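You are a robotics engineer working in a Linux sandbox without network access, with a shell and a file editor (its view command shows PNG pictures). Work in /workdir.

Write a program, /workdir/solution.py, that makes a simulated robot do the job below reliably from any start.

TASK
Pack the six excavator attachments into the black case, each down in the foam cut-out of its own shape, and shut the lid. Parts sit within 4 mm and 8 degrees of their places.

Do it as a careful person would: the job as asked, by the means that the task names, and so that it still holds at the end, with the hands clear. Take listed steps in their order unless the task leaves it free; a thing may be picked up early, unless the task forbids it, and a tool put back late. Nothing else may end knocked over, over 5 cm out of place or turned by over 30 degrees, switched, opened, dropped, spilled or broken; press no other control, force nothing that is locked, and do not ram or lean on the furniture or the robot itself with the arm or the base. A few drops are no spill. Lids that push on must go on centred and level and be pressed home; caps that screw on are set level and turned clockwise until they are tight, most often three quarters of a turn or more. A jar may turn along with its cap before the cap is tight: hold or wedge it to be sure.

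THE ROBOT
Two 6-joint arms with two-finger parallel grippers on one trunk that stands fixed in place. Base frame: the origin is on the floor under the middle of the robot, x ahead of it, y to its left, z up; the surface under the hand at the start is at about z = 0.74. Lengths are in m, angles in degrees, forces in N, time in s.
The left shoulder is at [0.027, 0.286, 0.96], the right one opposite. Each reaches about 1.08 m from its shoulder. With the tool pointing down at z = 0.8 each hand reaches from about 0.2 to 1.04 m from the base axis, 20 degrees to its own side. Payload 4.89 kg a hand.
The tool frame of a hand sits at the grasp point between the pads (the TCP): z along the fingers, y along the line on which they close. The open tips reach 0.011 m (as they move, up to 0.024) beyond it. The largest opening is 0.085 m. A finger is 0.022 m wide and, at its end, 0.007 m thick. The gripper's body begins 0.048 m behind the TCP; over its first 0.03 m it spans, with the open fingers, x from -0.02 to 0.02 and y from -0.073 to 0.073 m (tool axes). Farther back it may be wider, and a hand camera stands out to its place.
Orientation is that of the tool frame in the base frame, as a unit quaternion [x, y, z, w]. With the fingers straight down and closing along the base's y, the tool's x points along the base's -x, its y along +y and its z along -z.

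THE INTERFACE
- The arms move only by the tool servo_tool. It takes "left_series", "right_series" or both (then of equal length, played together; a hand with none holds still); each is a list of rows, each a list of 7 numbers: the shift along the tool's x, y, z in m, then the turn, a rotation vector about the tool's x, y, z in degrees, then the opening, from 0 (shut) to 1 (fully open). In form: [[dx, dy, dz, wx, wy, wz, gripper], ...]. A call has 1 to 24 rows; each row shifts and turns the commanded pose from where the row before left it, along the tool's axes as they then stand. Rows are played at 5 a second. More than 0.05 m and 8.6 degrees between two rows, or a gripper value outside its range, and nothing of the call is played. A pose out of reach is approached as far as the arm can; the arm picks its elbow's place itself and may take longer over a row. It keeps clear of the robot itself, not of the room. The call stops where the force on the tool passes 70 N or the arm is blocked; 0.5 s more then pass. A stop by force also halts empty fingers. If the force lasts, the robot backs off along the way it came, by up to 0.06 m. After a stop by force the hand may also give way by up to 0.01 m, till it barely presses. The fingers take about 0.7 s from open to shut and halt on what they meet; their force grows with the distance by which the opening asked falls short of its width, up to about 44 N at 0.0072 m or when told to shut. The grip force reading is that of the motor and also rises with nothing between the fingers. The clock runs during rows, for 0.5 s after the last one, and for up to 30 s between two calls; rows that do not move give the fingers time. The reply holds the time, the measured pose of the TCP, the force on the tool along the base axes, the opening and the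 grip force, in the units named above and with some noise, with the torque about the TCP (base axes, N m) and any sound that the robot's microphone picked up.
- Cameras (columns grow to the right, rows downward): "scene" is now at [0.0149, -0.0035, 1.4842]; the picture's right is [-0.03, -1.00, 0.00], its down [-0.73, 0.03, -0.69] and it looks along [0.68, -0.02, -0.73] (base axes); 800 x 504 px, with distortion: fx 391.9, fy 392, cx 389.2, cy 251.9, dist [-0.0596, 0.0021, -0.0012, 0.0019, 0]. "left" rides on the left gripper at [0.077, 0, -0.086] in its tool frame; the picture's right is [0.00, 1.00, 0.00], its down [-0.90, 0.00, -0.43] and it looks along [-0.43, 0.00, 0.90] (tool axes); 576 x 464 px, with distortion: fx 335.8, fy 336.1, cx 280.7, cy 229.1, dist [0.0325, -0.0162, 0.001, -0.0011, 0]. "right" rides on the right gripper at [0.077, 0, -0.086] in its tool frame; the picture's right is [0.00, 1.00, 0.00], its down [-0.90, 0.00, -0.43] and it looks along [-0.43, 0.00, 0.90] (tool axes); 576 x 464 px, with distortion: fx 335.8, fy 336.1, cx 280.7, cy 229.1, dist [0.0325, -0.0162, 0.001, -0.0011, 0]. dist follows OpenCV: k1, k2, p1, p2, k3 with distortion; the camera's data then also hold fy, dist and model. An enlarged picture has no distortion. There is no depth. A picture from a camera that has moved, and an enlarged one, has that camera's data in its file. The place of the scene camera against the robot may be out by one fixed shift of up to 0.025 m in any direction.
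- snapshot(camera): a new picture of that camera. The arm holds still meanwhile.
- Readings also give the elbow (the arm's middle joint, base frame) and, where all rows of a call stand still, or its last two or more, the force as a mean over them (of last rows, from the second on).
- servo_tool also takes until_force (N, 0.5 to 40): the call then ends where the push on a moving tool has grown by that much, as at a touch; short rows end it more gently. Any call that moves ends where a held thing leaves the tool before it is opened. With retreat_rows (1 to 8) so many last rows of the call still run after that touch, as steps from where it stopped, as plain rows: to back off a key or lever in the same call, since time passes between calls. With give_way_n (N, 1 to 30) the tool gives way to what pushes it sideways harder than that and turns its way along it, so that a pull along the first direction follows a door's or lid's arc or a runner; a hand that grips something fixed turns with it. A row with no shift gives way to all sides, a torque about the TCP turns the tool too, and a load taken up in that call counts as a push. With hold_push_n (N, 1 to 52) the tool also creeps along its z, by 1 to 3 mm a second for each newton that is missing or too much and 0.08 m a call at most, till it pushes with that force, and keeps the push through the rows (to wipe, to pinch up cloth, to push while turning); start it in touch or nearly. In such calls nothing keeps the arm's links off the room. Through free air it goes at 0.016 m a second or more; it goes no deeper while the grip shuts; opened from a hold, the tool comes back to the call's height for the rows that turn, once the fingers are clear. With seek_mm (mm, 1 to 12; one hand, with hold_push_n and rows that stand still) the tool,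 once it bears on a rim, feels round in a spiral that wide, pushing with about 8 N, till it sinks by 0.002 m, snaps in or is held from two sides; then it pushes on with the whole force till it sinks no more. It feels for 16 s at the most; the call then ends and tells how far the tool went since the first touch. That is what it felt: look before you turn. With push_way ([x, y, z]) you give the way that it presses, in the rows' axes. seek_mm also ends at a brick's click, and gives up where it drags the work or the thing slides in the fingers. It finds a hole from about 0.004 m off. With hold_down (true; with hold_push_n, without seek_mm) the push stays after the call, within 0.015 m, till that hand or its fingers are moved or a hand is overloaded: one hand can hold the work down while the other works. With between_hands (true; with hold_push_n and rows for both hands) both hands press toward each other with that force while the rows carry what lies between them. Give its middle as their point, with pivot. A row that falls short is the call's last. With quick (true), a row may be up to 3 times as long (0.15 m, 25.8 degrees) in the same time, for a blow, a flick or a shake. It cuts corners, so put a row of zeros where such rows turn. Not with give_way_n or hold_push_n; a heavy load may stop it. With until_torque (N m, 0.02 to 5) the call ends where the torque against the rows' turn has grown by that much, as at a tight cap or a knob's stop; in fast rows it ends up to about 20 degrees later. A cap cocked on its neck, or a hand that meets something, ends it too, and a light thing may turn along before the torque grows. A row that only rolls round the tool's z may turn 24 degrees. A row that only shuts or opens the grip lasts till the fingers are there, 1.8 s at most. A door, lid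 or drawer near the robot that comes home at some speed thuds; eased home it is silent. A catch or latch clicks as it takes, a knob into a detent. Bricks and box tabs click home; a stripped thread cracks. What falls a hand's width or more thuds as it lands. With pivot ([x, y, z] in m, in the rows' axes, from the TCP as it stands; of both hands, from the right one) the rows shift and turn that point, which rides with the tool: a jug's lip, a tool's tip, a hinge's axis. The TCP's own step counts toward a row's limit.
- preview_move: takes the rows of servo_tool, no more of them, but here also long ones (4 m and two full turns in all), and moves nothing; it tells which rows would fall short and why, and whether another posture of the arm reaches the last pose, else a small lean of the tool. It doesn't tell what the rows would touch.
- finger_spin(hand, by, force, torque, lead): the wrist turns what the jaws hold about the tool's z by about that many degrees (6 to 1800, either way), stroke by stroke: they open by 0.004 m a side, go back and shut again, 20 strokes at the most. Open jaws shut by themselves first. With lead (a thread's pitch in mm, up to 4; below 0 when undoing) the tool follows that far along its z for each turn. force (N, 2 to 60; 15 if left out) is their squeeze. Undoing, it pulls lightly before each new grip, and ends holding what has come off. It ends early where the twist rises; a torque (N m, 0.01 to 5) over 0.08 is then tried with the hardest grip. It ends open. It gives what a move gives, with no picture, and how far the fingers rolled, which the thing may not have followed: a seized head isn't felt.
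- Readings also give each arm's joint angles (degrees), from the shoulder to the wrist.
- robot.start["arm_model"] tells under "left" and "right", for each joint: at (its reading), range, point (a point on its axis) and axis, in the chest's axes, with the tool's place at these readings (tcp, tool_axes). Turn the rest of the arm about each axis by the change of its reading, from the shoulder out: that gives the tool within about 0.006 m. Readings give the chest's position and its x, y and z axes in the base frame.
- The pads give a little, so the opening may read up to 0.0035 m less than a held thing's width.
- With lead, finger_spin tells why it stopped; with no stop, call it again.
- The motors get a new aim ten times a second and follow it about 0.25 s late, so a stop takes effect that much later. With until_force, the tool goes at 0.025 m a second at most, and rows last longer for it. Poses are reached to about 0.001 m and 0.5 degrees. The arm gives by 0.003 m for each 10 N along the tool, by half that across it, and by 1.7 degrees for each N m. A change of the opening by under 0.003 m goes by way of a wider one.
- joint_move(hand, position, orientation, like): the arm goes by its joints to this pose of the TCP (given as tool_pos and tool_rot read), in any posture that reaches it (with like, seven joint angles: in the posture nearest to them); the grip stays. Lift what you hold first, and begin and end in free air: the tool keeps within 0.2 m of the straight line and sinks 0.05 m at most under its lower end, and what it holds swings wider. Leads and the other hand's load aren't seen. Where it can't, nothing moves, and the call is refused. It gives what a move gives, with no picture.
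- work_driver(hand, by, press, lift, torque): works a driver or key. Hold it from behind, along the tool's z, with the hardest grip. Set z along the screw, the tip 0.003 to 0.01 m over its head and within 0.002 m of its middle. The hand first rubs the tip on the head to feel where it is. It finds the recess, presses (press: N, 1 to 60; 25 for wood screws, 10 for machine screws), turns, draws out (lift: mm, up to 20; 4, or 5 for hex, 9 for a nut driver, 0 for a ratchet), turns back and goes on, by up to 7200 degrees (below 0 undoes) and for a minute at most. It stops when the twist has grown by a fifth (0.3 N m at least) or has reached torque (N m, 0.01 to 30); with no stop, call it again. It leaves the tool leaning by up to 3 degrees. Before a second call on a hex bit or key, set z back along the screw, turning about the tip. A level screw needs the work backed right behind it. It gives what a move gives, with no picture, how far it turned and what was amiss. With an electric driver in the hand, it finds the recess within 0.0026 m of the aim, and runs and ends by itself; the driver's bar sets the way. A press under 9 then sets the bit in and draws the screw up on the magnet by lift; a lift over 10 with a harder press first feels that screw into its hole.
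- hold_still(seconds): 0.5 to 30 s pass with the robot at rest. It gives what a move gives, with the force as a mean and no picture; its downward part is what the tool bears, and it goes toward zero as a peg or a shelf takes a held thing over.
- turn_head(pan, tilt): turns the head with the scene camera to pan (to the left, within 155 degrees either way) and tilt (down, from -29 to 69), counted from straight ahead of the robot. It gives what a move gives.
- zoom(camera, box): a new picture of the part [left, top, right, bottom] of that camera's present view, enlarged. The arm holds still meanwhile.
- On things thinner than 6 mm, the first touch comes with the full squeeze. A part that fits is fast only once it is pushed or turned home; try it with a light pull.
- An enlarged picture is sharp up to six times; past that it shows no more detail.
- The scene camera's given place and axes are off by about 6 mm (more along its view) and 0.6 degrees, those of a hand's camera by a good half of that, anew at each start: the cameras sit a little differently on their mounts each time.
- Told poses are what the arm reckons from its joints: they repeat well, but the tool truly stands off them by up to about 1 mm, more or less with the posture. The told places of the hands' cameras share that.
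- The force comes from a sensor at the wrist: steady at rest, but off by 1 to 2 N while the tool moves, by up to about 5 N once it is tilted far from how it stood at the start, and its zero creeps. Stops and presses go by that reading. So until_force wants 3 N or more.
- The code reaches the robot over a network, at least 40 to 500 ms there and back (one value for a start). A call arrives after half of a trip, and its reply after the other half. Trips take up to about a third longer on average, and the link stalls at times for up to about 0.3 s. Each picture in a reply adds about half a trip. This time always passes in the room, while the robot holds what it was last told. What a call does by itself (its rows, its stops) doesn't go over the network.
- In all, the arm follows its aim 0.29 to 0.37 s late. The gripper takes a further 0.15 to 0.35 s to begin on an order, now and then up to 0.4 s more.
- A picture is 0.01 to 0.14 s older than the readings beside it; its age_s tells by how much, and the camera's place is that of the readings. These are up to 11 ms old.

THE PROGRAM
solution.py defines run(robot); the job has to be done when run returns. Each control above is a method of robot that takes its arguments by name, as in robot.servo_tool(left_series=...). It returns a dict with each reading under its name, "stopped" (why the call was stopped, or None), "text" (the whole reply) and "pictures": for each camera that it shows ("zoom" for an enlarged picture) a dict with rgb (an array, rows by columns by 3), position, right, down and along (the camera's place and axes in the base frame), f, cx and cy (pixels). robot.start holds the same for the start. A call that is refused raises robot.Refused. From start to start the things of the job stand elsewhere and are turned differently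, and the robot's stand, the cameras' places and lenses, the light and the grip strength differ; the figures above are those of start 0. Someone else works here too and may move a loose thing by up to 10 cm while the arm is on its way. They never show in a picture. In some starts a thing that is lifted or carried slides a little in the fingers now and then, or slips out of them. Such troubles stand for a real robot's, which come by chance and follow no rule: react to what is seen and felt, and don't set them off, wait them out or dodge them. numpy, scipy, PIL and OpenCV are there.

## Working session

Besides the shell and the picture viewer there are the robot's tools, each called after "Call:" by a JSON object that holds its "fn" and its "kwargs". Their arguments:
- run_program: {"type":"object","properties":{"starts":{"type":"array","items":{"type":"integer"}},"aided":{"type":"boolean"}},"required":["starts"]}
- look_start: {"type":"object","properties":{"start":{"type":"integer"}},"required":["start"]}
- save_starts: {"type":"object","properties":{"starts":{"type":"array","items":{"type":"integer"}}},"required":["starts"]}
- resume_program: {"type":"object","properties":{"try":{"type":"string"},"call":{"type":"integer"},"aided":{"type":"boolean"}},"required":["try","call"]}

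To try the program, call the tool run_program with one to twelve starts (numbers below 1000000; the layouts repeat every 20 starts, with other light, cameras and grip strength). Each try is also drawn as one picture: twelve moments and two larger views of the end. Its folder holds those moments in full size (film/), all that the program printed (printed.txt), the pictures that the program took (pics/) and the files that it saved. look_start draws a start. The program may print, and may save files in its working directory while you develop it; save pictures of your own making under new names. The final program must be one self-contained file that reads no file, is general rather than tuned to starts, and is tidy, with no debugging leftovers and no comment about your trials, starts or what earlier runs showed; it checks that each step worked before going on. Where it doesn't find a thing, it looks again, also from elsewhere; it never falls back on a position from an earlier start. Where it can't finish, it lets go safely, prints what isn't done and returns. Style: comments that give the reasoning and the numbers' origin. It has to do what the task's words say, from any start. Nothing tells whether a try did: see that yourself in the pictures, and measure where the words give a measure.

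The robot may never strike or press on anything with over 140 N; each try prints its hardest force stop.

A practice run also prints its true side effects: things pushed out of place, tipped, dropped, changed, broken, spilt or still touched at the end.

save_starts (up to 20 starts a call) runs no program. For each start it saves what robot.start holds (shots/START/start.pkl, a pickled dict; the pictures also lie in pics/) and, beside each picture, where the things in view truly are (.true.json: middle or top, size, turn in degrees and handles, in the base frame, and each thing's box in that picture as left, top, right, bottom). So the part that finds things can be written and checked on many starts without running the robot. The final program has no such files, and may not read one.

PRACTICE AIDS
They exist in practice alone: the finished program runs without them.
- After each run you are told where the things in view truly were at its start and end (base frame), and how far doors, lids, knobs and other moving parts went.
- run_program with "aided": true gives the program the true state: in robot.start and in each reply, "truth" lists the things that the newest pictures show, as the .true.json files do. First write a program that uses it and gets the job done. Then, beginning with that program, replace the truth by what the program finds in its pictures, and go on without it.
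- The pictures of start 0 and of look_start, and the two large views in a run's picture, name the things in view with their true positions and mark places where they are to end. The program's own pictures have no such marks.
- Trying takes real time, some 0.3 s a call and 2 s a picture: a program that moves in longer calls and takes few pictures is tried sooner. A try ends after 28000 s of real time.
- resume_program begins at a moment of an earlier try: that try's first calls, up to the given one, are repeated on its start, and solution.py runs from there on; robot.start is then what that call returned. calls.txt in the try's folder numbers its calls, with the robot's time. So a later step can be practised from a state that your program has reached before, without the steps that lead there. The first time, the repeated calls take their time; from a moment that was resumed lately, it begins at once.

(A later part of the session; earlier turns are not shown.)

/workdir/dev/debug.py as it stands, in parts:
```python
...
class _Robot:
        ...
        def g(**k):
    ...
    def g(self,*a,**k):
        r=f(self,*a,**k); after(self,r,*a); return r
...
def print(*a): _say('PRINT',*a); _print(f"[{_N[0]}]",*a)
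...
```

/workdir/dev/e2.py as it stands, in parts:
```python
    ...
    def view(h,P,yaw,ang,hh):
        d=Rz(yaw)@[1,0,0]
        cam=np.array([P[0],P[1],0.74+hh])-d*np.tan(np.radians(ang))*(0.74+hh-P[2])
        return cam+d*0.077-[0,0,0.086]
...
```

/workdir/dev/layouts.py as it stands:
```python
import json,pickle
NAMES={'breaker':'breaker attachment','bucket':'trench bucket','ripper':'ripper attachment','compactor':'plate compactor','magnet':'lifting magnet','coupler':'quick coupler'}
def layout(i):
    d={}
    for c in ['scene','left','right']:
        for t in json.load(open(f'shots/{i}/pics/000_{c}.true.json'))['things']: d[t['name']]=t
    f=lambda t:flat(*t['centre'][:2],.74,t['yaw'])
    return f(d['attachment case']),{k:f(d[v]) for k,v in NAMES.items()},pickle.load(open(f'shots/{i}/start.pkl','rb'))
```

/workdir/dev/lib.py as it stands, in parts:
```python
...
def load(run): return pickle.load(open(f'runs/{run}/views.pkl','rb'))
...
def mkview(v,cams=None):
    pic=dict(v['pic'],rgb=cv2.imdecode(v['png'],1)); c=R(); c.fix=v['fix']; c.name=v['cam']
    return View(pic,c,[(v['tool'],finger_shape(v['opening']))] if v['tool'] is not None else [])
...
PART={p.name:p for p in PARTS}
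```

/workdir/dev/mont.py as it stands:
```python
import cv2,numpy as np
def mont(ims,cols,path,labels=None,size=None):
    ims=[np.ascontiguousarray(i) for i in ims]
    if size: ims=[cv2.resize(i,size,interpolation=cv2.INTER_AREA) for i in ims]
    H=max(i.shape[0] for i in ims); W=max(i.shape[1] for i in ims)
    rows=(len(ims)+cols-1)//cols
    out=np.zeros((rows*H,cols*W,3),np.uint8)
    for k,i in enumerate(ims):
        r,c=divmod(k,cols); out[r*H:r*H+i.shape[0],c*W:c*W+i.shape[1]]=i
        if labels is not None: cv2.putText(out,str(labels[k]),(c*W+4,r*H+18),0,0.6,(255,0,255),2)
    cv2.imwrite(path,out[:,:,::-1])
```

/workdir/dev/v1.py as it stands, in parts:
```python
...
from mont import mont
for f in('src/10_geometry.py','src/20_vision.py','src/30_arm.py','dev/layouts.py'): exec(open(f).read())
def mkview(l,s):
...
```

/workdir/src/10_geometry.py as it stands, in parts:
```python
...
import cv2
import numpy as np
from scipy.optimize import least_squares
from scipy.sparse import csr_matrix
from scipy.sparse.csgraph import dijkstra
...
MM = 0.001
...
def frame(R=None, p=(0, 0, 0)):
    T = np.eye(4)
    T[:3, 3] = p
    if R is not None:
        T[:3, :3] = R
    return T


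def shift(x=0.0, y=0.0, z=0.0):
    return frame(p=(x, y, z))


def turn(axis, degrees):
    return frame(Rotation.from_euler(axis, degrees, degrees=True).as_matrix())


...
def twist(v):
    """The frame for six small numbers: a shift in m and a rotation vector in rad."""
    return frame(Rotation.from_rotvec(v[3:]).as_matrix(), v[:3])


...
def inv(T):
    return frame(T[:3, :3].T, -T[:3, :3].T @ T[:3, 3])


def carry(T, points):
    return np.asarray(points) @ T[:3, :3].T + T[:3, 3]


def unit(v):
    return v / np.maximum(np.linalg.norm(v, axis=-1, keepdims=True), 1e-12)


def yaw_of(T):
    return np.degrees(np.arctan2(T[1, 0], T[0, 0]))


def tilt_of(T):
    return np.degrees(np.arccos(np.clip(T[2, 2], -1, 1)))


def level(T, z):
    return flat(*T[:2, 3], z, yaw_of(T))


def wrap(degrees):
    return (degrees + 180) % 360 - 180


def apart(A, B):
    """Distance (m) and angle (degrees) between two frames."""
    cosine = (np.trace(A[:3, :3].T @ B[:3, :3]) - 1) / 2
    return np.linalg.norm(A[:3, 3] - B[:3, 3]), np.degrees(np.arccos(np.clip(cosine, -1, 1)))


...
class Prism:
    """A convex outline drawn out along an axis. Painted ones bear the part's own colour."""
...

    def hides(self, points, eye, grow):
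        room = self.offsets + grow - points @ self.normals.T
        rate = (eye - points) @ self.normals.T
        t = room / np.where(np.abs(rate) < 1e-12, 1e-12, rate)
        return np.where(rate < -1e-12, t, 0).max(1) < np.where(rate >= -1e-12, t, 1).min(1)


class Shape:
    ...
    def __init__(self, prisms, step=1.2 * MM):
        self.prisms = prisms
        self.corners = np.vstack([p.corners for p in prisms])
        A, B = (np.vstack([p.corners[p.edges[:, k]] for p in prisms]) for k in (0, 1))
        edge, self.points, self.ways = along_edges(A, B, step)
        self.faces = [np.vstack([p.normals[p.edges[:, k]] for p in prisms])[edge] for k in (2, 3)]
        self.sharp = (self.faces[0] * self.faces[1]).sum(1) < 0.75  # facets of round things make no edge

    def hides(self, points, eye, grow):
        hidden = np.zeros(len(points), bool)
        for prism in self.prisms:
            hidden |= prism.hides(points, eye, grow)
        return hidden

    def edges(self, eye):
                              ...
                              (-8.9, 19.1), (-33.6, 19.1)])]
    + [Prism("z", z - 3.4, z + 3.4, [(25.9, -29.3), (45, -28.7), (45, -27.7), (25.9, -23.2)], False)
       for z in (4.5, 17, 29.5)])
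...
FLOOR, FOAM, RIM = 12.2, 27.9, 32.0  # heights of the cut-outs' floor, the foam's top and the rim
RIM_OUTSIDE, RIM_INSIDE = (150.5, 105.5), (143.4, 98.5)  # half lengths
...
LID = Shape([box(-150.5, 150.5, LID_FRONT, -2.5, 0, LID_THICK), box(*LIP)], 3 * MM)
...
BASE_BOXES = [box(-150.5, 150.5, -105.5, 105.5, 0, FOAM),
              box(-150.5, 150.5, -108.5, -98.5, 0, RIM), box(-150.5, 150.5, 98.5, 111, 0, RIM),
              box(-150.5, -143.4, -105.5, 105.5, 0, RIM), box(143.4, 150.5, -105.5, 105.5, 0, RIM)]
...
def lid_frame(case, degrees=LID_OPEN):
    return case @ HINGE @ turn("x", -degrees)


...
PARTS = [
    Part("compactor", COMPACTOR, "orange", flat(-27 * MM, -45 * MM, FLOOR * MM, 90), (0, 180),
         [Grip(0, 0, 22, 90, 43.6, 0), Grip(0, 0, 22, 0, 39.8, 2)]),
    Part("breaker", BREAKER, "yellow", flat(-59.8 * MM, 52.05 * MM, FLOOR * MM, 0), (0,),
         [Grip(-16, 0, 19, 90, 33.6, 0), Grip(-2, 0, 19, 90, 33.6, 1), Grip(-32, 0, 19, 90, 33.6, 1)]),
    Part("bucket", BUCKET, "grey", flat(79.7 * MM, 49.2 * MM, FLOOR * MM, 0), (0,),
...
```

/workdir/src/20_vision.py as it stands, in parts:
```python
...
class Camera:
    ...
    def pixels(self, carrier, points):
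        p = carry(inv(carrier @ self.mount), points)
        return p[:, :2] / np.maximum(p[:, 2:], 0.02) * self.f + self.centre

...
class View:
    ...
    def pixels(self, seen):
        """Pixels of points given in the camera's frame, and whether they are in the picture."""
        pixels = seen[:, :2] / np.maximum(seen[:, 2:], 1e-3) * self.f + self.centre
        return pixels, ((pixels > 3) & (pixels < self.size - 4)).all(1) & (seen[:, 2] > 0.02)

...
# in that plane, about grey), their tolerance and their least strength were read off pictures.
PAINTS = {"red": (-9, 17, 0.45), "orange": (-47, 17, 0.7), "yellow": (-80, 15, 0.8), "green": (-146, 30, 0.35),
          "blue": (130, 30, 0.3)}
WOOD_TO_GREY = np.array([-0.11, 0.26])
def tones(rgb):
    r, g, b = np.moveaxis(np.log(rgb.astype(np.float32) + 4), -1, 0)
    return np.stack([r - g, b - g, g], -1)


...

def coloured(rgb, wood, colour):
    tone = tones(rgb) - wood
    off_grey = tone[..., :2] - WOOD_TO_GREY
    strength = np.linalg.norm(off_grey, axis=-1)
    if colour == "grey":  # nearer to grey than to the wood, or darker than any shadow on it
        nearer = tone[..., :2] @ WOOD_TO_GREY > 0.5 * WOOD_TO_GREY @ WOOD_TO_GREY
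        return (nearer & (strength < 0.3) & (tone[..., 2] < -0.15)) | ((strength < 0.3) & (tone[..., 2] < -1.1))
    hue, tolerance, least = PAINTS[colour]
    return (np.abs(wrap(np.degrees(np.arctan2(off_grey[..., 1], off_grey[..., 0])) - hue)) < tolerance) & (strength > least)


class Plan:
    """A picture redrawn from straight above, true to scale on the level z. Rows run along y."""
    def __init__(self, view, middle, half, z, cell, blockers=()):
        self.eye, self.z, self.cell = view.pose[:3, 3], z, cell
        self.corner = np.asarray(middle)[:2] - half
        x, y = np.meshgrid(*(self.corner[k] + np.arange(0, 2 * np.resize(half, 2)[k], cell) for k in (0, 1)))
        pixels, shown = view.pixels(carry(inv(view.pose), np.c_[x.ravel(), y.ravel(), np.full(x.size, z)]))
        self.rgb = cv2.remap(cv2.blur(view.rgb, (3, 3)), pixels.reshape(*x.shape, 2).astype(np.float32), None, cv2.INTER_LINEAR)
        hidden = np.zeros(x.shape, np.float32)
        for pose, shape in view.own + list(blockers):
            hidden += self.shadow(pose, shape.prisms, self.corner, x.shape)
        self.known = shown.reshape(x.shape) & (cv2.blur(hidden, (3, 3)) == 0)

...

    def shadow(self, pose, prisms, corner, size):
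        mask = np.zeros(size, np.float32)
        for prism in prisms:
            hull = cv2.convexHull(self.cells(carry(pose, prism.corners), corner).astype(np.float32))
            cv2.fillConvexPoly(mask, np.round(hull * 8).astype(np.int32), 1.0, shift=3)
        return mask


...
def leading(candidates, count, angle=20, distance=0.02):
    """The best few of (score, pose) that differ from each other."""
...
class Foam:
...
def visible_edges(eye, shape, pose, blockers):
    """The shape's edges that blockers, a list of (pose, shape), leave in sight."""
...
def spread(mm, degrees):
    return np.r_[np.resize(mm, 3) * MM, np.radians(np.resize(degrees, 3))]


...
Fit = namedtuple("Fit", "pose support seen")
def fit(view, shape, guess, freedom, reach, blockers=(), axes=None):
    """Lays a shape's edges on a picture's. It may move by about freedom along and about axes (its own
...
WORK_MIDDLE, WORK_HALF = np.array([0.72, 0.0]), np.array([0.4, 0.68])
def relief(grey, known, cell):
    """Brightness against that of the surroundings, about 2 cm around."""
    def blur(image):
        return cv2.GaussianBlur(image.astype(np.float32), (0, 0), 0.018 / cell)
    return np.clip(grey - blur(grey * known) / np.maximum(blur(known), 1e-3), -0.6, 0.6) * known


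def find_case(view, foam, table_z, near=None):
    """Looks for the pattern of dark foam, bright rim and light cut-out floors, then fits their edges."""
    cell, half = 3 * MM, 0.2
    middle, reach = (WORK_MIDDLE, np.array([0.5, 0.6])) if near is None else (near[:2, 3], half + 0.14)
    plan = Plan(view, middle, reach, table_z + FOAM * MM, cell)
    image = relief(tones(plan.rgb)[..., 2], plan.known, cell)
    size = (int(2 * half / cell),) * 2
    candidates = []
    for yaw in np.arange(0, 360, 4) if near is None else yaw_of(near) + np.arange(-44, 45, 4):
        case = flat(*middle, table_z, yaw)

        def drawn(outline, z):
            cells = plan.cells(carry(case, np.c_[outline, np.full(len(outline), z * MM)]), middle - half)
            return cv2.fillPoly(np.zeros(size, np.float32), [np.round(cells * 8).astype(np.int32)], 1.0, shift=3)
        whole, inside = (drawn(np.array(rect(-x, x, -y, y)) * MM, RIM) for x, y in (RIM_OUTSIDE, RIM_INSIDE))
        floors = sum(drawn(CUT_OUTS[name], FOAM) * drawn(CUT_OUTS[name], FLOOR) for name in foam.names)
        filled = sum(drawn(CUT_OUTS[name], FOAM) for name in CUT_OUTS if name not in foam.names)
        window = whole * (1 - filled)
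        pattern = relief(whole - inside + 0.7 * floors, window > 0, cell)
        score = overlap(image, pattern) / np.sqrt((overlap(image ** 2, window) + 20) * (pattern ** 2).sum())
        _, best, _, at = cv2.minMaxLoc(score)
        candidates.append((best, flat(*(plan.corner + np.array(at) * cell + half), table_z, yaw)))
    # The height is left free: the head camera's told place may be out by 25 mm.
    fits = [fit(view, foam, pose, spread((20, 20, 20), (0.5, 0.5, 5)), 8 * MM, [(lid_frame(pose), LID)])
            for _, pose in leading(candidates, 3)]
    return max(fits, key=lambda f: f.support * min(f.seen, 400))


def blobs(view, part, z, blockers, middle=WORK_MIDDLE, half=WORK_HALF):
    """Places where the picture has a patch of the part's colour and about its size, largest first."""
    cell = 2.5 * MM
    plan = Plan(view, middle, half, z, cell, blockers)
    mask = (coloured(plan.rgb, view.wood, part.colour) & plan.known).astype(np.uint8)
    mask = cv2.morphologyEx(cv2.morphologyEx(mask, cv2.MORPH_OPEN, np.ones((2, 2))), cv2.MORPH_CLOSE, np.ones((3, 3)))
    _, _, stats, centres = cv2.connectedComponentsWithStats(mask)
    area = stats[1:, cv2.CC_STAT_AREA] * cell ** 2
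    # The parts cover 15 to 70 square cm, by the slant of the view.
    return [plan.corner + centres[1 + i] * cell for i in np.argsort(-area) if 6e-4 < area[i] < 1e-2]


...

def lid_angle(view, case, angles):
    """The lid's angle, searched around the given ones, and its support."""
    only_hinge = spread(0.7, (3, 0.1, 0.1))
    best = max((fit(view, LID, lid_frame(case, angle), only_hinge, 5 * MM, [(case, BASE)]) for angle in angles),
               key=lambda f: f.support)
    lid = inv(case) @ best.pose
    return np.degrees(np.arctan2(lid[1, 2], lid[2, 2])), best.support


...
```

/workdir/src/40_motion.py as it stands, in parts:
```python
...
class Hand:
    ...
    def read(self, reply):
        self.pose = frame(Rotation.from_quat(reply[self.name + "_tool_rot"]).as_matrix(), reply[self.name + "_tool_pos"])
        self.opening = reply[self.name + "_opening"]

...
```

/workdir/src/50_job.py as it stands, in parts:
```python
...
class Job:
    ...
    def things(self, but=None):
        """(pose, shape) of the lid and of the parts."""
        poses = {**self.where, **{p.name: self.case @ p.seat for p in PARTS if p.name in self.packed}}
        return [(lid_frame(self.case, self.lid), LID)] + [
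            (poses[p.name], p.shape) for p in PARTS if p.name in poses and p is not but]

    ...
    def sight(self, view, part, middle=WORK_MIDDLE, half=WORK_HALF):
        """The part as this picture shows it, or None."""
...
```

```bash
cd /workdir && cp -r src src_v2 && python3 - <<'E'
s=open('src/10_geometry.py').read()
s=s.replace('''    def hides(self, points, eye, grow):
        room = self.offsets + grow - points @ self.normals.T
        rate = (eye - points) @ self.normals.T
        t = room / np.where(np.abs(rate) < 1e-12, 1e-12, rate)
        return np.where(rate < -1e-12, t, 0).max(1) < np.where(rate >= -1e-12, t, 1).min(1)
''','''    def crossing(self, points, eye, grow=0.0):
        """Where the lines from points (0) to eye (1) leave it; 0 for those that miss it."""
        room = self.offsets + grow - points @ self.normals.T
        rate = (eye - points) @ self.normals.T
        t = room / np.where(np.abs(rate) < 1e-12, 1e-12, rate)
        enter, leave = np.where(rate < -1e-12, t, 0).max(1), np.where(rate >= -1e-12, t, 1).min(1)
        return np.where(enter < leave, leave, 0)
''')
s=s.replace('''        self.corners = np.vstack([p.corners for p in prisms])
        A, B''','''        self.corners = np.vstack([p.corners for p in prisms])
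        self.middle = (self.corners.min(0) + self.corners.max(0)) / 2
        self.radius = np.linalg.norm(self.corners - self.middle, axis=1).max()
        A, B''')
s=s.replace('''        hidden = np.zeros(len(points), bool)
        for prism in self.prisms:
            hidden |= prism.hides(points, eye, grow)
        return hidden
''','''        return np.any([prism.crossing(points, eye, grow) for prism in self.prisms], 0)

    def patches(self, eye):
        """Points 5 mm apart on a screen through its middle that faces eye: those where eye sees paint,
        those where it sees bare metal, and those up to 10 mm outside the outline."""
        across = np.linalg.svd([eye - self.middle])[2][1:]
        steps = np.arange(-self.radius - 0.012, self.radius + 0.012, 0.005)
        screen = self.middle + np.array(list(itertools.product(steps, steps))) @ across
        crossings = np.array([prism.crossing(2 * screen - eye, eye) for prism in self.prisms])
        hit, painted = crossings.any(0), np.array([prism.painted for prism in self.prisms])[crossings.argmax(0)]
        near = cv2.dilate(hit.reshape(len(steps), -1).astype(np.uint8), np.ones((5, 5))).ravel() > 0
        return screen[hit & painted], screen[hit & ~painted], screen[near & ~hit]
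''')
s=s.replace('''    + [Prism("z", z - 3.4, z + 3.4, [(25.9, -29.3), (45, -28.7), (45, -27.7), (25.9, -23.2)], False)''','''    + [Prism("z", z - 3.4, z + 3.4, [(25.9, -29.3), (45, -28.7), (45, -27.7), (25.9, -23.2)])''')
open('src/10_geometry.py','w').write(s)

s=open('src/20_vision.py').read()
a=s.index('def blobs('); b=s.index('def lid_angle(')
new='''def paint_in(plan, colour, case):
    """Where a plan shows a part's colour. On the case, grey counts only where it is lighter than the foam
    and less beige than the cut-outs' floors."""
    paint = coloured(plan.tone, colour) & plan.known
    if colour == "grey":
        on_case = cv2.dilate(plan.shadow(case, BASE_BOXES), np.ones((3, 3))) * plan.known > 0
        foam = np.median(plan.tone[on_case, 2]) if on_case.any() else 0
        paint &= ~on_case | ((plan.tone[..., 2] > foam + 0.25) & (plan.tone[..., 1] > WOOD_TO_GREY[1] - 0.06))
    return paint


def blobs(view, part, case, blockers, middle, half):
    """Places where the picture has a patch of the part's colour and about its size, largest first."""
    cell, speck = 2.5 * MM, 5 if part.colour == "grey" else 2  # the case's rim is grey too, but narrow
    plan = Plan(view, middle, half, case[2, 3] + FOAM * MM, cell, blockers)
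    mask = cv2.morphologyEx(paint_in(plan, part.colour, case).astype(np.uint8), cv2.MORPH_OPEN, np.ones((speck, speck)))
    _, _, stats, centres = cv2.connectedComponentsWithStats(cv2.morphologyEx(mask, cv2.MORPH_CLOSE, np.ones((3, 3))))
    area = stats[1:, cv2.CC_STAT_AREA] * cell ** 2
    # The parts show 3 to 70 square cm of paint, by how they lie and by the slant of the view.
    return [plan.corner + centres[1 + i] * cell for i in np.argsort(-area) if 2.5e-4 < area[i] < 1.2e-2]


class Clues:
    """What a picture shows of a part around a place, in layers on a grid of 2 mm: edges in eight
    directions, the part's paint, bare metal, and what is in sight. A pose is tried on all cells at once."""
    CELL, HALF, SLACK = 2 * MM, 0.12, 0.03

    def __init__(self, view, part, place, case, blockers):
        self.part, self.case, self.eye = part, case, view.pose[:3, 3]
        self.plan = plan = Plan(view, place, self.HALF + self.SLACK, case[2, 3] + FOAM * MM, self.CELL / 2, blockers)
        self.place = np.r_[place, plan.z]
        dx, dy = (cv2.Sobel(np.sqrt(plan.rgb / np.float32(255) + 0.01), -1, k, 1 - k, scale=0.25) for k in (1, 0))
        slopes = [np.sqrt(((dy * np.cos(a) - dx * np.sin(a)) ** 2).mean(2)) for a in np.arange(8) * np.pi / 8]
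        # An edge counts 2 mm to each side, and for less where edges crowd.
        edges = [np.clip((slopes[k] - slopes[k - 4]) / 0.04, 0, 1) * plan.known for k in range(8)]
        edges = [cv2.blur(cv2.dilate(e, np.ones((4, 4))), (3, 3)) for e in edges]
        layers = [e - 0.5 * cv2.blur(e, (21, 21)) for e in edges]
        layers += [paint_in(plan, part.colour, case), coloured(plan.tone, "grey") & plan.known, plan.known]
        layers = np.array([cv2.resize(np.float32(layer), None, fx=0.5, fy=0.5, interpolation=cv2.INTER_AREA) for layer in layers])
        self.windows = sliding_window_view(layers, (int(2 * self.SLACK / self.CELL) + 1,) * 2, (1, 2))

    def cells(self, points):
        return self.plan.cells(points, self.place[:2] - self.HALF) / 2

    def total(self, layer, points):
        """The sum of a layer's values under the points, for each shift of them."""
        columns, rows = np.clip(np.round(self.cells(points)), 0, self.windows.shape[1] - 1).astype(int).T
        return self.windows[layer, rows, columns].sum(0)

    def likeness(self, pose, patches):
        """1 where outline and colour cover each other exactly. What is out of sight counts a quarter
        against it, so that an outline cannot win by lying there."""
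        paint, metal, outside = (carry(pose, points) for points in patches)
        hits, whole = self.total(8, paint) + self.total(9, metal), np.r_[paint, metal]
        return 2 * hits / (0.25 * len(whole) + 0.75 * self.total(10, whole) + hits + self.total(8, np.r_[metal, outside]))

    def resting(self, attitude, place):
        """The part in this attitude on the table or the foam, with its middle on the line of sight through place."""
        shape = self.part.shape
        middle, foot = carry(attitude, shape.middle), carry(attitude, shape.corners)[:, 2].min()
        z = self.case[2, 3] + over_case(self.case, place) * FOAM * MM + middle[2] - foot
        return shift(*(self.eye + (place - self.eye) * (z - self.eye[2]) / (place[2] - self.eye[2]) - middle)) @ attitude

    def matches(self, attitudes, spins=(0,)):
        """(score, pose) for each attitude, spun about the line of sight by each of spins."""
        shape, found = self.part.shape, []
        spins = [twist(np.r_[0, 0, 0, unit(self.eye - self.place) * np.radians(spin)]) for spin in spins]
        for attitude in attitudes:
            eye = carry(inv(self.resting(attitude, self.place)), self.eye)
            patches, edges = shape.patches(eye), shape.edges(eye)
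            points, ways = (column[::1 + len(column) // 90] for column in edges[:2])
            for spin in spins:
                pose = self.resting(spin @ attitude, self.place)
                d = self.cells(carry(pose, points + 1e-4 * ways)) - self.cells(carry(pose, points))
                directions = np.round(np.arctan2(d[:, 1], d[:, 0]) * 8 / np.pi).astype(int) % 8
                score = self.likeness(pose, patches) + 1.5 * self.total(directions, carry(pose, points)) / len(points)
                _, best, _, at = cv2.minMaxLoc(score)
                found.append((best, self.resting(pose, self.place + np.r_[np.array(at) * self.CELL - self.SLACK, 0])))
        return found

    def likeness_at(self, pose):
        likeness = self.likeness(pose, self.part.shape.patches(carry(inv(pose), self.eye)))
        return likeness[len(likeness) // 2, len(likeness) // 2]


def over_case(case, place):
    return (np.abs(carry(inv(case), (*place[:2], 0))[:2]) < np.array(RIM_OUTSIDE) * MM).all()


def refine(view, part, guess, case, blockers):
    """Fits a part's edges, starting from guess. One picture tells distance and tilt less well than the rest,
    so the part is taken to stand level on the table or the foam unless another pose fits clearly better."""
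    shape, eye = part.shape, view.pose[:3, 3]

    def lowered(pose, surface):
        ray = carry(pose, shape.middle) - eye
        return shift(*ray * (surface - carry(pose, shape.corners)[:, 2].min()) / min(ray[2], -0.02)) @ pose
    free = fit(view, shape, guess, spread(8, 8), 5 * MM, blockers, guess @ shift(*shape.middle))
    middle = carry(free.pose, shape.middle)
    surface = case[2, 3] + over_case(case, middle) * FOAM * MM
    for start in (guess, free.pose):
        if tilt_of(start) < 10:
            standing = fit(view, shape, level(lowered(start, surface), surface), spread((8, 8, 0.5), (0.3, 0.3, 8)),
                           4 * MM, blockers)
            if standing.support > free.support - 0.05:
                return standing
    # On the case it may have sunk into a cut-out or lie on other parts; elsewhere it touches the table.
    pose = free.pose if over_case(case, middle) else lowered(free.pose, surface)
    height = carry(free.pose, shape.corners)[:, 2].min() - surface
    return Fit(pose, free.support * (-0.03 < height < 0.03), free.seen)


Find = namedtuple("Find", "pose likeness support merit")


def find_part(view, part, place, case, blockers, guesses=(), any_way=False):
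    """The part's pose near place: at one of the guesses, standing upright, or, if asked, lying in any way."""
    clues = Clues(view, part, place, case, blockers)

    def tried(poses):
        fits = [refine(view, part, pose, case, blockers) for pose in poses]
        finds = [(f.pose, clues.likeness_at(f.pose), f.support) for f in fits]
        # An upright part is likelier than one that looks much the same upside down.
        return [Find(*f, 0.6 * f[1] + f[2] - tilt_of(f[0]) / 4000) for f in finds]
    finds = tried(guesses)
    if all(f.support < 0.75 for f in finds):
        yaws = [0] if len(part.turns) > 2 else np.arange(0, 360 / len(part.turns), 7.5)
        matches = leading(clues.matches([turn("z", yaw) for yaw in yaws]), 3)
        finds += tried(pose for score, pose in matches if score > matches[0][0] - 0.1)
    if any_way and all(f.support < 0.8 or f.likeness < 0.75 for f in finds):
        # 160 sides, spread evenly by the golden angle, are turned to the camera; they lie 16 degrees apart.
        facing = frame(Rotation.align_vectors([unit(clues.eye - clues.place)], [(0, 0, 1)])[0].as_matrix())
        sides = [facing @ turn("y", np.degrees(np.arccos(1 - (k + 0.5) / 80))) @ turn("z", 137.5 * k) for k in range(160)]
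        finds += tried(pose for _, pose in leading(clues.matches(sides, np.arange(0, 360, 9)), 16))
    return max(finds, key=lambda f: f.merit)


'''
s=s[:a]+new+s[b:]
s=s.replace('''def coloured(rgb, wood, colour):
    tone = tones(rgb) - wood
    off_grey''','''def coloured(tone, colour):
    """Which tones, counted from the wood's, are of a colour."""
    off_grey''')
s=s.replace('''        hidden = np.zeros(x.shape, np.float32)
        for pose, shape in view.own + list(blockers):
            hidden += self.shadow(pose, shape.prisms, self.corner, x.shape)
''','''        self.tone = tones(self.rgb) - view.wood
        hidden = np.zeros(x.shape, np.float32)
        for pose, shape in view.own + list(blockers):
            hidden += self.shadow(pose, shape.prisms)
''')
s=s.replace('''    def shadow(self, pose, prisms, corner, size):
        mask = np.zeros(size, np.float32)
        for prism in prisms:
            hull = cv2.convexHull(self.cells(carry(pose, prism.corners), corner).astype(np.float32))''','''    def shadow(self, pose, prisms):
        mask = np.zeros(self.rgb.shape[:2], np.float32)
        for prism in prisms:
            hull = cv2.convexHull(self.cells(carry(pose, prism.corners), self.corner).astype(np.float32))''')
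s=s.replace("relief(tones(plan.rgb)[..., 2]","relief(plan.tone[..., 2]")
s=s.replace('''PAINTS = {"red": (-9, 17, 0.45), "orange": (-47, 17, 0.7), "yellow": (-80, 15, 0.8), "green": (-146, 30, 0.35),
          "blue": (130, 30, 0.3)}''','''PAINTS = {"red": (-9, 19, 0.25), "orange": (-47, 17, 0.6), "yellow": (-80, 15, 0.7), "green": (-146, 30, 0.22),
          "blue": (130, 30, 0.25)}''')
open('src/20_vision.py','w').write(s)
s=open('src/10_geometry.py').read()
s=s.replace("import numpy as np\n","import numpy as np\nfrom numpy.lib.stride_tricks import sliding_window_view\n")
open('src/10_geometry.py','w').write(s)
E
cat > dev/s1.py <<'E'
# evaluate the finder on stored views
exec(open('dev/lib.py').read())
import warnings; warnings.simplefilter('ignore')
mode=sys.argv[1]; res=[]
for run in sys.argv[3:]:
    d=load(run); V=d['views']
    first=next(v for v in V if v['case'] is not None and np.abs(v['fix']-np.eye(4)).max()>0)
    fixes={}
    for v in V:
        if np.abs(v['fix']-np.eye(4)).max()>0: fixes[v['cam']]=v['fix']
    case=first['case']
    for k,v in enumerate(V):
        if mode=='drop' and not v.get('drop'): continue
        if mode=='up' and (v.get('drop') or (k>2 and k%5)): continue
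        v['fix']=fixes.get(v['cam'],np.eye(4)); view=mkview(v); lid=[(lid_frame(case),LID)]
        for part in PARTS:
            t=v['truth'].get(NAMES[part.name])
            if part.name in v['packed']: continue
            if mode=='drop' and (v['drop'] not in('all',part.name)): continue
            t0=time.time()
            if t:
                px,ok=view.pixels(carry(inv(view.pose),np.array([t['centre']])))
                vis=ok[0] and (px[0]>20).all() and (px[0]<view.size-20).all() and not any(b.hides(carry(inv(w),np.array([t['centre']])),carry(inv(w),view.pose[:3,3]),.008)[0] for w,b in lid+view.own)
            else: vis=False
            if mode=='drop' and not vis and part.name!='bucket': continue
            fs=[find_part(view,part,p,case,lid,any_way=mode=='drop') for p in blobs(view,part,case,lid,WORK_MIDDLE,WORK_HALF)[:3]]
            res.append(dict(run=run,k=k,cam=v['cam'],part=part.name,t=t,vis=vis,finds=[tuple(f) for f in fs],dt=time.time()-t0,dist=t and np.linalg.norm(view.pose[:3,3]-t['centre'])))
pickle.dump(res,open(sys.argv[2],'wb'))
E
cat > dev/s2.py <<'E'
exec(open('dev/lib.py').read())
res=sum((pickle.load(open(f,'rb')) for f in sys.argv[2:]),[]); good=[];bad=[]
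for r in res:
    part=PART[r['part']]; t=r['t']; out=[]
    fs=sorted(map(Find._make,r['finds']),key=lambda f:-f.merit); anyok=False
    for f in fs:
        e=np.linalg.norm(carry(f.pose,part.shape.middle)-t['centre'])/MM if t else 999
        ey=0 if len(part.turns)>2 or not t or t['tilt']>60 else abs(wrap((yaw_of(f.pose)-t['yaw'])*len(part.turns)))/len(part.turns)
        ok=t is not None and e<(25 if r['cam']=='scene' else 12) and abs(tilt_of(f.pose)-t['tilt'])<12 and ey<12
        row=(round(f.merit,2),round(float(f.likeness),2),round(f.support,2),r['run'][2:],r['k'],r['cam'][0],r['part'],round(e),round(tilt_of(f.pose)),t and t['tilt'],round(ey),t and round(r['dist'],2))
        (good if ok else bad).append(row); anyok|=ok
    if r['vis'] and not anyok and 'm' in sys.argv[1]: print('MISS',r['run'][2:],r['k'],r['cam'][0],r['part'],t['tilt'],round(r['dist'],2),len(fs))
f=lambda r:' '.join(str(x) for x in r)
print(len(good),'good; lowest:'); [print('  ',f(r)) for r in sorted(good)[:14]]
print(len(bad),'bad; highest:'); [print('  ',f(r)) for r in sorted(bad,key=lambda r:-r[0])[:22]]
print('merit pct',np.percentile([g[0] for g in good],(5,10,25,50)),'err',np.percentile([g[7] for g in good],(50,90,99)),'time',np.percentile([r['dt'] for r in res],(50,90,100)))
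E
export OMP_NUM_THREADS=1 OPENBLAS_NUM_THREADS=1; (timeout 570 python3 dev/s1.py drop tmp/d1.pkl 009_start3 009_start5 & timeout 570 python3 dev/s1.py drop tmp/d2.pkl 009_start4 009_start9; wait); python3 dev/s2.py m tmp/d1.pkl tmp/d2.pkl
```

```text
MISS 9_start3 25 l breaker 0 0.19 1
MISS 9_start3 29 r breaker 0 0.39 1
MISS 9_start3 29 r magnet 137 0.4 0
MISS 9_start3 30 l breaker 0 0.31 1
MISS 9_start3 30 l magnet 137 0.37 0
MISS 9_start3 31 l breaker 0 0.47 1
MISS 9_start3 32 l breaker 0 0.33 1
MISS 9_start3 33 s breaker 0 1.04 1
MISS 9_start5 25 l breaker 10 0.36 1
MISS 9_start5 25 l bucket 37 0.31 2
MISS 9_start5 27 l breaker 10 0.48 1
MISS 9_start5 31 s breaker 10 0.97 1
MISS 9_start4 27 r magnet 137 0.24 0
MISS 9_start4 29 r compactor 0 0.32 1
MISS 9_start4 30 r compactor 0 0.41 1
MISS 9_start4 30 r magnet 137 0.45 0
MISS 9_start4 31 l magnet 137 0.39 0
MISS 9_start4 34 s breaker 0 1.09 2
MISS 9_start4 34 s bucket 180 1.24 3
MISS 9_start4 34 s magnet 137 1.23 0
MISS 9_start9 31 r magnet 137 0.41 0
MISS 9_start9 37 s breaker 0 1.0 1
MISS 9_start9 37 s coupler 142 0.91 1
89 good; lowest:
   0.92 0.87 0.41 9_start5 29 r bucket 2 32 37 1 0.4
   0.97 0.34 0.77 9_start5 30 r breaker 2 10 10 0 0.42
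   0.99 0.84 0.49 9_start5 26 l bucket 2 31 37 1 0.4
   1.04 0.89 0.52 9_start5 24 l bucket 4 27 37 1 0.19
   1.08 0.82 0.59 9_start9 34 l bucket 4 1 6 2 0.35
   1.1 0.87 0.62 9_start9 32 r coupler 1 141 142 0 0.34
   1.11 0.76 0.68 9_start4 23 r ripper 1 90 90 0 0.22
   1.12 0.75 0.69 9_start4 30 r ripper 2 89 90 0 0.43
   1.14 0.75 0.71 9_start3 30 l compactor 1 92 92 0 0.39
   1.14 0.85 0.64 9_start5 30 r bucket 1 37 37 1 0.39
   1.14 0.86 0.65 9_start3 32 l compactor 1 93 92 0 0.35
   1.15 0.76 0.72 9_start3 28 r compactor 2 94 92 0 0.33
   1.15 0.79 0.69 9_start4 32 l ripper 1 90 90 0 0.45
   1.17 0.85 0.7 9_start9 32 r magnet 3 139 137 0 0.33
63 bad; highest:
   1.48 0.82 1.0 9_start9 36 l bucket 320 38 6 133 0.42
   1.33 0.85 0.83 9_start4 34 s bucket 26 72 180 0 1.24
   1.31 0.88 0.79 9_start3 29 r breaker 38 1 0 0 0.39
   1.31 0.88 0.82 9_start4 34 s breaker 9 179 0 0 1.09
   1.29 0.85 0.82 9_start5 31 s breaker 8 170 10 0 0.97
   1.29 0.89 0.76 9_start4 29 r bucket 23 32 180 0 0.55
   1.28 0.9 0.78 9_start9 37 s breaker 4 179 0 0 1.0
   1.22 0.83 0.72 9_start3 33 s breaker 40 6 0 6 1.04
   1.22 0.83 0.73 9_start9 37 s coupler 3 39 142 0 0.91
   1.21 0.85 0.7 9_start3 30 l breaker 36 1 0 0 0.31
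   1.17 0.78 0.74 9_start4 31 l bucket 174 146 180 0 0.39
   1.16 0.86 0.68 9_start9 34 l bucket 94 128 6 2 0.35
   1.14 0.85 0.64 9_start3 29 r bucket 408 41 0 179 0.6
   1.11 0.59 0.78 9_start3 27 r bucket 324 90 0 102 0.47
   1.11 0.68 0.72 9_start9 31 r bucket 296 54 6 112 0.41
   1.1 0.52 0.84 9_start5 27 l breaker 2 170 10 0 0.48
   1.09 0.85 0.59 9_start3 31 l breaker 50 1 0 1 0.47
   1.08 0.85 0.61 9_start4 30 r compactor 72 136 0 64 0.41
   1.05 0.74 0.61 9_start3 25 l breaker 31 6 0 1 0.19
   1.05 0.82 0.58 9_start5 25 l bucket 8 76 37 71 0.31
   1.05 0.82 0.58 9_start5 31 s bucket 587 91 37 18 1.03
   1.04 0.86 0.54 9_start4 32 l bucket 173 47 180 0 0.5
merit pct [1.088 1.14  1.21  1.29 ] err [2.   3.   9.96] time [ 3.48491454  8.90249245 11.34134221]
```

```bash
cd /workdir && cat > dev/s3.py <<'E'
# crops with overlays: args: pkl[,pkl] run/k/part ...
exec(open('dev/lib.py').read())
res=sum((pickle.load(open(f,'rb')) for f in sys.argv[1].split(',')),[]); ims=[];lab=[];D={}
for a in sys.argv[2:]:
    run,k,pn=a.split('/'); r=next(r for r in res if r['run'].endswith(run) and r['k']==int(k) and r['part'].startswith(pn))
    if r['run'] not in D: D[r['run']]=load(r['run'])['views']
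    V=D[r['run']]; v=V[int(k)]; fixes={w['cam']:w['fix'] for w in V}; v['fix']=fixes[v['cam']]; view=mkview(v); part=PART[r['part']]
    f=max(map(Find._make,r['finds']),key=lambda f:f.merit,default=None)
    c=carry(f.pose,part.shape.middle) if f else np.array(r['t']['centre'])
    s=carry(inv(view.pose),c[None]); px=view.pixels(s)[0][0]; h=(part.shape.radius+.025)/s[0,2]*view.f; S=150/h
    im=cv2.warpAffine(view.rgb,np.array([[S,0,150-S*px[0]],[0,S,150-S*px[1]]]),(300,300),flags=cv2.INTER_CUBIC)
    im=(255*(im/255.)**.7).astype(np.uint8)
    if f:
        pts=visible_edges(view.pose[:3,3],part.shape,f.pose,view.own)[0]
        for p in (view.pixels(carry(inv(view.pose)@f.pose,pts))[0][::2]-px)*S+150:
            if 0<=p.min() and p.max()<299: im[int(p[1]+.5),int(p[0]+.5)]=(0,255,0)
    ims.append(im); lab.append(a+(f" {f.support:.2f}" if f else ''))
mont(ims,4,'tmp/a.png',lab)
E
python3 dev/s3.py tmp/d1.pkl,tmp/d2.pkl 9/36/bu 4/29/bu 4/31/bu 9/34/bu 3/29/bu 3/27/bu 9/31/bu 5/25/bu 5/24/bu 4/30/com 5/27/br 4/27/ma
```

```text
(no output)
```

View /workdir/tmp/a.png

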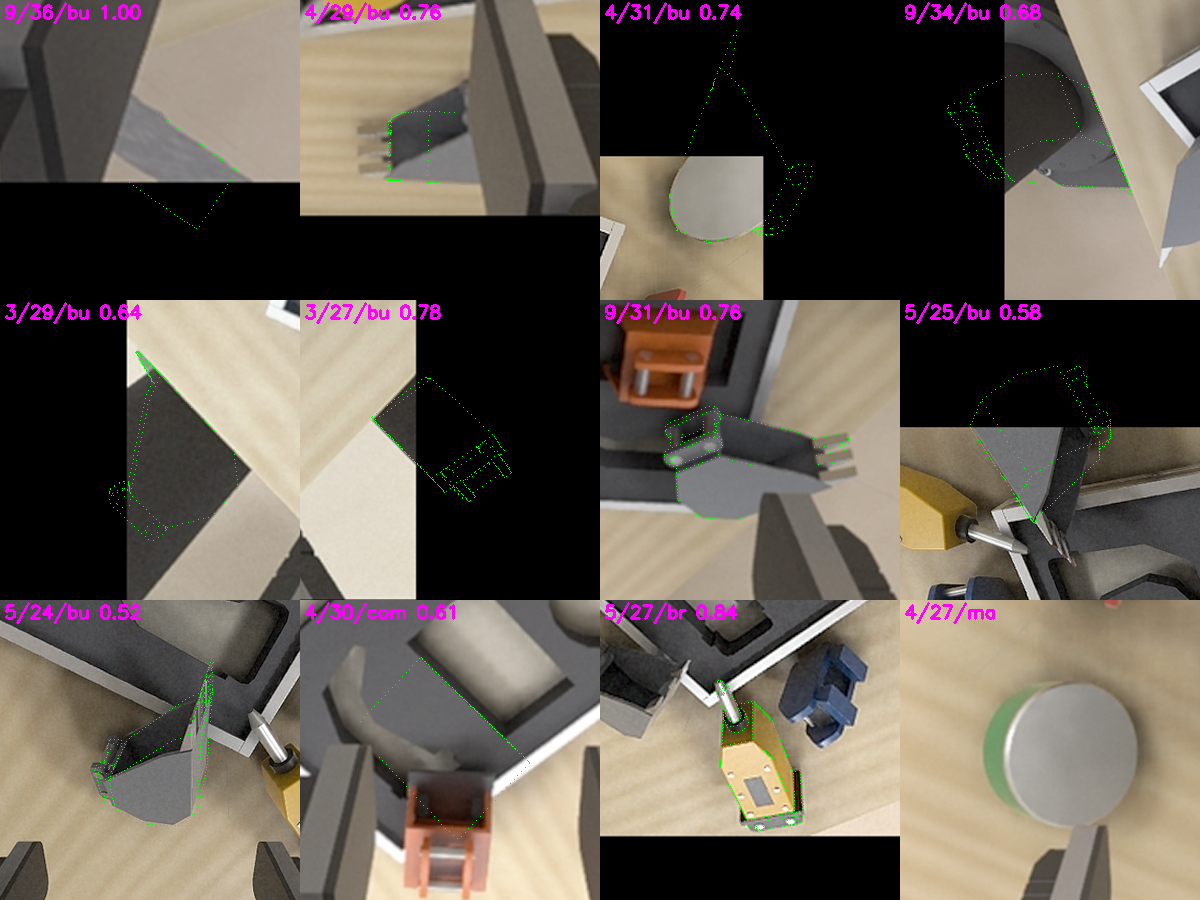

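```bash
cd /workdir && python3 - <<'E'
s=open('src/20_vision.py').read()
a=s.index('def over_case('); b=s.index('def lid_angle(')
new='''def off_case(case, points):
    """How far points lie outside the case's outline, seen from above; below 0 inside."""
    return (np.abs(carry(inv(case), points)[..., :2]) - np.array(RIM_OUTSIDE) * MM).max(-1)


def refine(view, part, guess, case, blockers):
    """Fits a part's edges, starting from guess. One picture tells distance and tilt less well than the rest,
    so off the case it is taken to touch the table, and to stand level unless another pose fits clearly better."""
    shape, eye, table_z = part.shape, view.pose[:3, 3], case[2, 3]

    def height(pose):
        return carry(pose, shape.corners)[:, 2].min() - table_z

    def lowered(pose):
        ray = carry(pose, shape.middle) - eye
        return shift(*ray * height(pose) / max(-ray[2], 0.02)) @ pose
    free = fit(view, shape, guess, spread(8, 8), 5 * MM, blockers, guess @ shift(*shape.middle))
    if off_case(case, carry(free.pose, shape.corners)).min() < 0 and 8 * MM < height(free.pose) < 0.065:
        return free
    for start in (guess, free.pose):
        if tilt_of(start) < 10:
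            standing = fit(view, shape, level(lowered(start), table_z), spread((8, 8, 0.5), (0.3, 0.3, 8)), 4 * MM, blockers)
            if standing.support > free.support - 0.05:
                return standing
    return Fit(lowered(free.pose), free.support * (abs(height(free.pose)) < 0.03), free.seen)


# merit: 1.1 to 1.5 where a part is, and under 1 where it is not. shown: the share of it that is in sight.
Find = namedtuple("Find", "pose likeness shown support merit")


def find_part(view, part, place, case, blockers, guesses=(), any_way=False):
    """The part's pose near place: at one of the guesses, standing upright, or, if asked, lying in any way."""
    clues = Clues(view, part, place, case, blockers)

    def tried(poses):
        for pose, support, _ in (refine(view, part, pose, case, blockers) for pose in poses):
            likeness, shown = clues.judge(pose)
            # A corner of an outline fits many things. An upright part is likelier than one that
            # looks much the same upside down.
            yield Find(pose, likeness, shown, support, 0.6 * likeness + support - max(0, 0.8 - shown) - tilt_of(pose) / 1600)
    finds = list(tried(guesses))
    if all(f.support < 0.75 or tilt_of(f.pose) > 10 for f in finds):
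        yaws = [0] if len(part.turns) > 2 else np.arange(0, 360 / len(part.turns), 7.5)
        matches = leading(clues.matches([turn("z", yaw) for yaw in yaws]), 3)
        finds += tried(pose for score, pose in matches if score > matches[0][0] - 0.1)
    if any_way and all(f.merit < 1.28 for f in finds):
        # 160 sides, spread evenly by the golden angle, are turned to the camera; they lie 16 degrees apart.
        facing = frame(Rotation.align_vectors([unit(clues.eye - clues.place)], [(0, 0, 1)])[0].as_matrix())
        sides = [facing @ turn("y", np.degrees(np.arccos(1 - (k + 0.5) / 80))) @ turn("z", 137.5 * k) for k in range(160)]
        finds += tried(pose for _, pose in leading(clues.matches(sides, np.arange(0, 360, 9)), 16))
    return max(finds, key=lambda f: f.merit)


'''
s=s[:a]+new+s[b:]
s=s.replace('''        z = self.case[2, 3] + over_case(self.case, place) * FOAM * MM + middle[2] - foot
''','''        z = self.case[2, 3] + np.interp(off_case(self.case, place), (0, 0.03), (FOAM * MM, 0)) + middle[2] - foot
''')
s=s.replace('''    def likeness_at(self, pose):
        likeness = self.likeness(pose, self.part.shape.patches(carry(inv(pose), self.eye)))
        return likeness[len(likeness) // 2, len(likeness) // 2]
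''','''    def judge(self, pose):
        """The likeness at this very pose, and the share of the part that is in sight."""
        patches = self.part.shape.patches(carry(inv(pose), self.eye))
        whole, unshifted = carry(pose, np.vstack(patches[:2])), (self.windows.shape[3] // 2,) * 2
        return self.likeness(pose, patches)[unshifted], self.total(10, whole)[unshifted] / len(whole)
''')
s=s.replace('''        layers += [paint_in(plan, part.colour, case), coloured(plan.tone, "grey") & plan.known, plan.known]
''','''        metal = coloured(plan.tone, "grey") * plan.known * (1 - 0.5 * plan.shadow(case, BASE_BOXES))  # foam is grey too
        layers += [paint_in(plan, part.colour, case), metal, plan.known]
''')
s=s.replace("if 2.5e-4 < area[i] < 1.2e-2]","if 1.2e-4 * speck ** 2 / 4 < area[i] < 1.2e-2]").replace("The parts show 3 to 70","The parts show 2 to 70")
open('src/20_vision.py','w').write(s)
s=open('dev/s2.py').read()
s=s.replace("round(f.support,2),r['run']","round(f.support,2),round(float(f.shown),2),r['run']").replace("g[7]","g[8]")
open('dev/s2.py','w').write(s)
E
export OMP_NUM_THREADS=1 OPENBLAS_NUM_THREADS=1; (python3 dev/s1.py drop tmp/d1.pkl 009_start3 009_start5 009_start10 & python3 dev/s1.py drop tmp/d2.pkl 009_start4 009_start9 009_start11; wait); python3 dev/s2.py m tmp/d1.pkl tmp/d2.pkl
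```

```text
MISS 9_start3 30 l breaker 0 0.31 1
MISS 9_start3 30 l magnet 137 0.37 0
MISS 9_start5 24 l bucket 37 0.19 1
MISS 9_start5 25 l bucket 37 0.31 1
MISS 9_start10 32 s magnet 24 1.1 1
MISS 9_start4 30 r magnet 137 0.45 0
MISS 9_start4 31 l magnet 137 0.39 0
MISS 9_start4 34 s bucket 180 1.24 3
MISS 9_start4 34 s magnet 137 1.23 1
MISS 9_start9 31 r magnet 137 0.41 0
MISS 9_start9 37 s coupler 142 0.91 1
MISS 9_start11 36 l breaker 0 0.43 0
MISS 9_start11 39 s compactor 0 1.12 3
164 good; lowest:
   0.88 0.63 0.75 0.56 9_start5 25 l breaker 3 11 10 0 0.36
   0.91 0.87 0.41 1.0 9_start5 29 r bucket 2 32 37 1 0.4
   0.94 0.85 0.71 0.64 9_start4 11 r bucket 1 178 180 0 0.26
   0.97 0.32 0.78 0.98 9_start5 30 r breaker 2 10 10 0 0.42
   0.99 0.85 0.49 1.0 9_start5 26 l bucket 2 32 37 1 0.4
   1.0 0.38 0.77 1.0 9_start4 30 r compactor 2 1 0 1 0.41
   1.02 0.75 0.57 1.0 9_start11 37 l compactor 1 0 0 0 0.51
   1.05 0.5 0.75 1.0 9_start5 27 l breaker 2 9 10 1 0.48
   1.05 0.87 0.62 1.0 9_start9 32 r coupler 1 141 142 0 0.34
   1.06 0.5 0.85 0.71 9_start11 36 l bucket 2 1 0 0 0.42
   1.06 0.79 0.59 0.97 9_start3 31 l breaker 10 1 0 1 0.47
   1.07 0.76 0.68 0.93 9_start4 23 r ripper 1 90 90 0 0.22
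   1.09 0.75 0.69 1.0 9_start4 30 r ripper 2 89 90 0 0.43
   1.1 0.75 0.71 1.0 9_start3 30 l compactor 1 92 92 0 0.39
66 bad; highest:
   1.38 0.91 0.86 1.0 9_start10 32 s magnet 8 42 24 0 1.1
   1.3 0.85 0.83 1.0 9_start4 34 s bucket 26 72 180 0 1.24
   1.21 0.92 0.85 0.66 9_start10 26 l bucket 167 92 3 164 0.3
   1.2 0.82 0.73 1.0 9_start9 37 s coupler 3 39 142 0 0.91
   1.19 0.89 0.96 0.57 9_start10 31 r bucket 177 127 3 75 0.36
   1.17 0.89 0.76 0.7 9_start4 29 r bucket 23 32 180 0 0.55
   1.15 0.82 1.0 0.48 9_start9 36 l bucket 320 38 6 133 0.42
   1.12 0.85 0.64 0.94 9_start3 29 r bucket 408 41 0 179 0.6
   1.12 0.6 0.78 1.0 9_start11 39 s compactor 32 43 0 61 1.12
   1.11 0.83 0.66 0.98 9_start10 32 s bucket 586 83 3 88 0.97
   1.07 0.9 0.54 1.0 9_start5 24 l bucket 6 23 37 3 0.19
   1.07 0.86 0.68 0.76 9_start9 34 l bucket 94 128 6 2 0.35
   1.07 0.83 0.9 0.5 9_start11 37 l bucket 403 32 0 11 0.32
   1.05 0.82 0.67 1.0 9_start3 30 l breaker 7 178 0 0 0.31
   1.05 0.87 0.57 0.97 9_start11 35 r bucket 122 54 0 127 0.4
   1.04 0.8 0.61 1.0 9_start10 32 s bucket 486 90 3 25 0.97
   1.02 0.82 0.58 1.0 9_start5 31 s bucket 587 91 37 18 1.03
   1.02 0.69 0.72 0.76 9_start9 31 r bucket 256 119 6 36 0.41
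   1.01 0.77 0.6 1.0 9_start4 34 s bucket 696 90 180 0 1.24
   1.0 0.62 0.71 1.0 9_start10 32 s compactor 686 131 0 16 1.02
   1.0 0.64 0.62 1.0 9_start4 34 s bucket 180 0 180 0 1.24
   1.0 0.74 0.62 1.0 9_start9 37 s bucket 403 90 6 86 0.91
merit pct [1.0515 1.113  1.21   1.28  ] err [ 2.    3.   18.11] time [ 3.83428144  8.39245653 16.77533531]
```

```bash
cd /workdir && cat > tmp/a.py <<'E'
exec(open('dev/lib.py').read())
res=pickle.load(open('tmp/d1.pkl','rb')); part=PART['bucket']
r=next(r for r in res if r['run']=='009_start5' and r['k']==30 and r['part']=='bucket'); pose=max(map(Find._make,r['finds']),key=lambda f:f.merit).pose
V=load('009_start5')['views']; ims=[]
for k in (24,26,29,30):
    view=mkview(V[k]); f=fit(view,part.shape,pose,spread(2,1),2*MM); print(k,round(f.support,2),tilt_of(f.pose))
    c=carry(f.pose,part.shape.middle); s=carry(inv(view.pose),c[None]); px=view.pixels(s)[0][0]; h=(part.shape.radius+.005)/s[0,2]*view.f; S=175/h
    im=cv2.warpAffine(view.rgb,np.array([[S,0,175-S*px[0]],[0,S,175-S*px[1]]]),(350,350),flags=cv2.INTER_CUBIC)
    im=(255*(im/255.)**.6).astype(np.uint8); ims.append(im.copy())
    pts=visible_edges(view.pose[:3,3],part.shape,f.pose,view.own)[0]
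    for p in (view.pixels(carry(inv(view.pose)@f.pose,pts))[0]-px)*S+175:
        if 0<=p.min() and p.max()<349: im[int(p[1]+.5),int(p[0]+.5)]=(0,255,0)
    ims.append(im)
mont(ims,4,'tmp/a.png')
E
python3 tmp/a.py
```

```text
24 0.75 36.13325922346277
26 0.73 37.00534499329227
29 0.68 36.89072661073644
30 0.67 36.45734612531648
```

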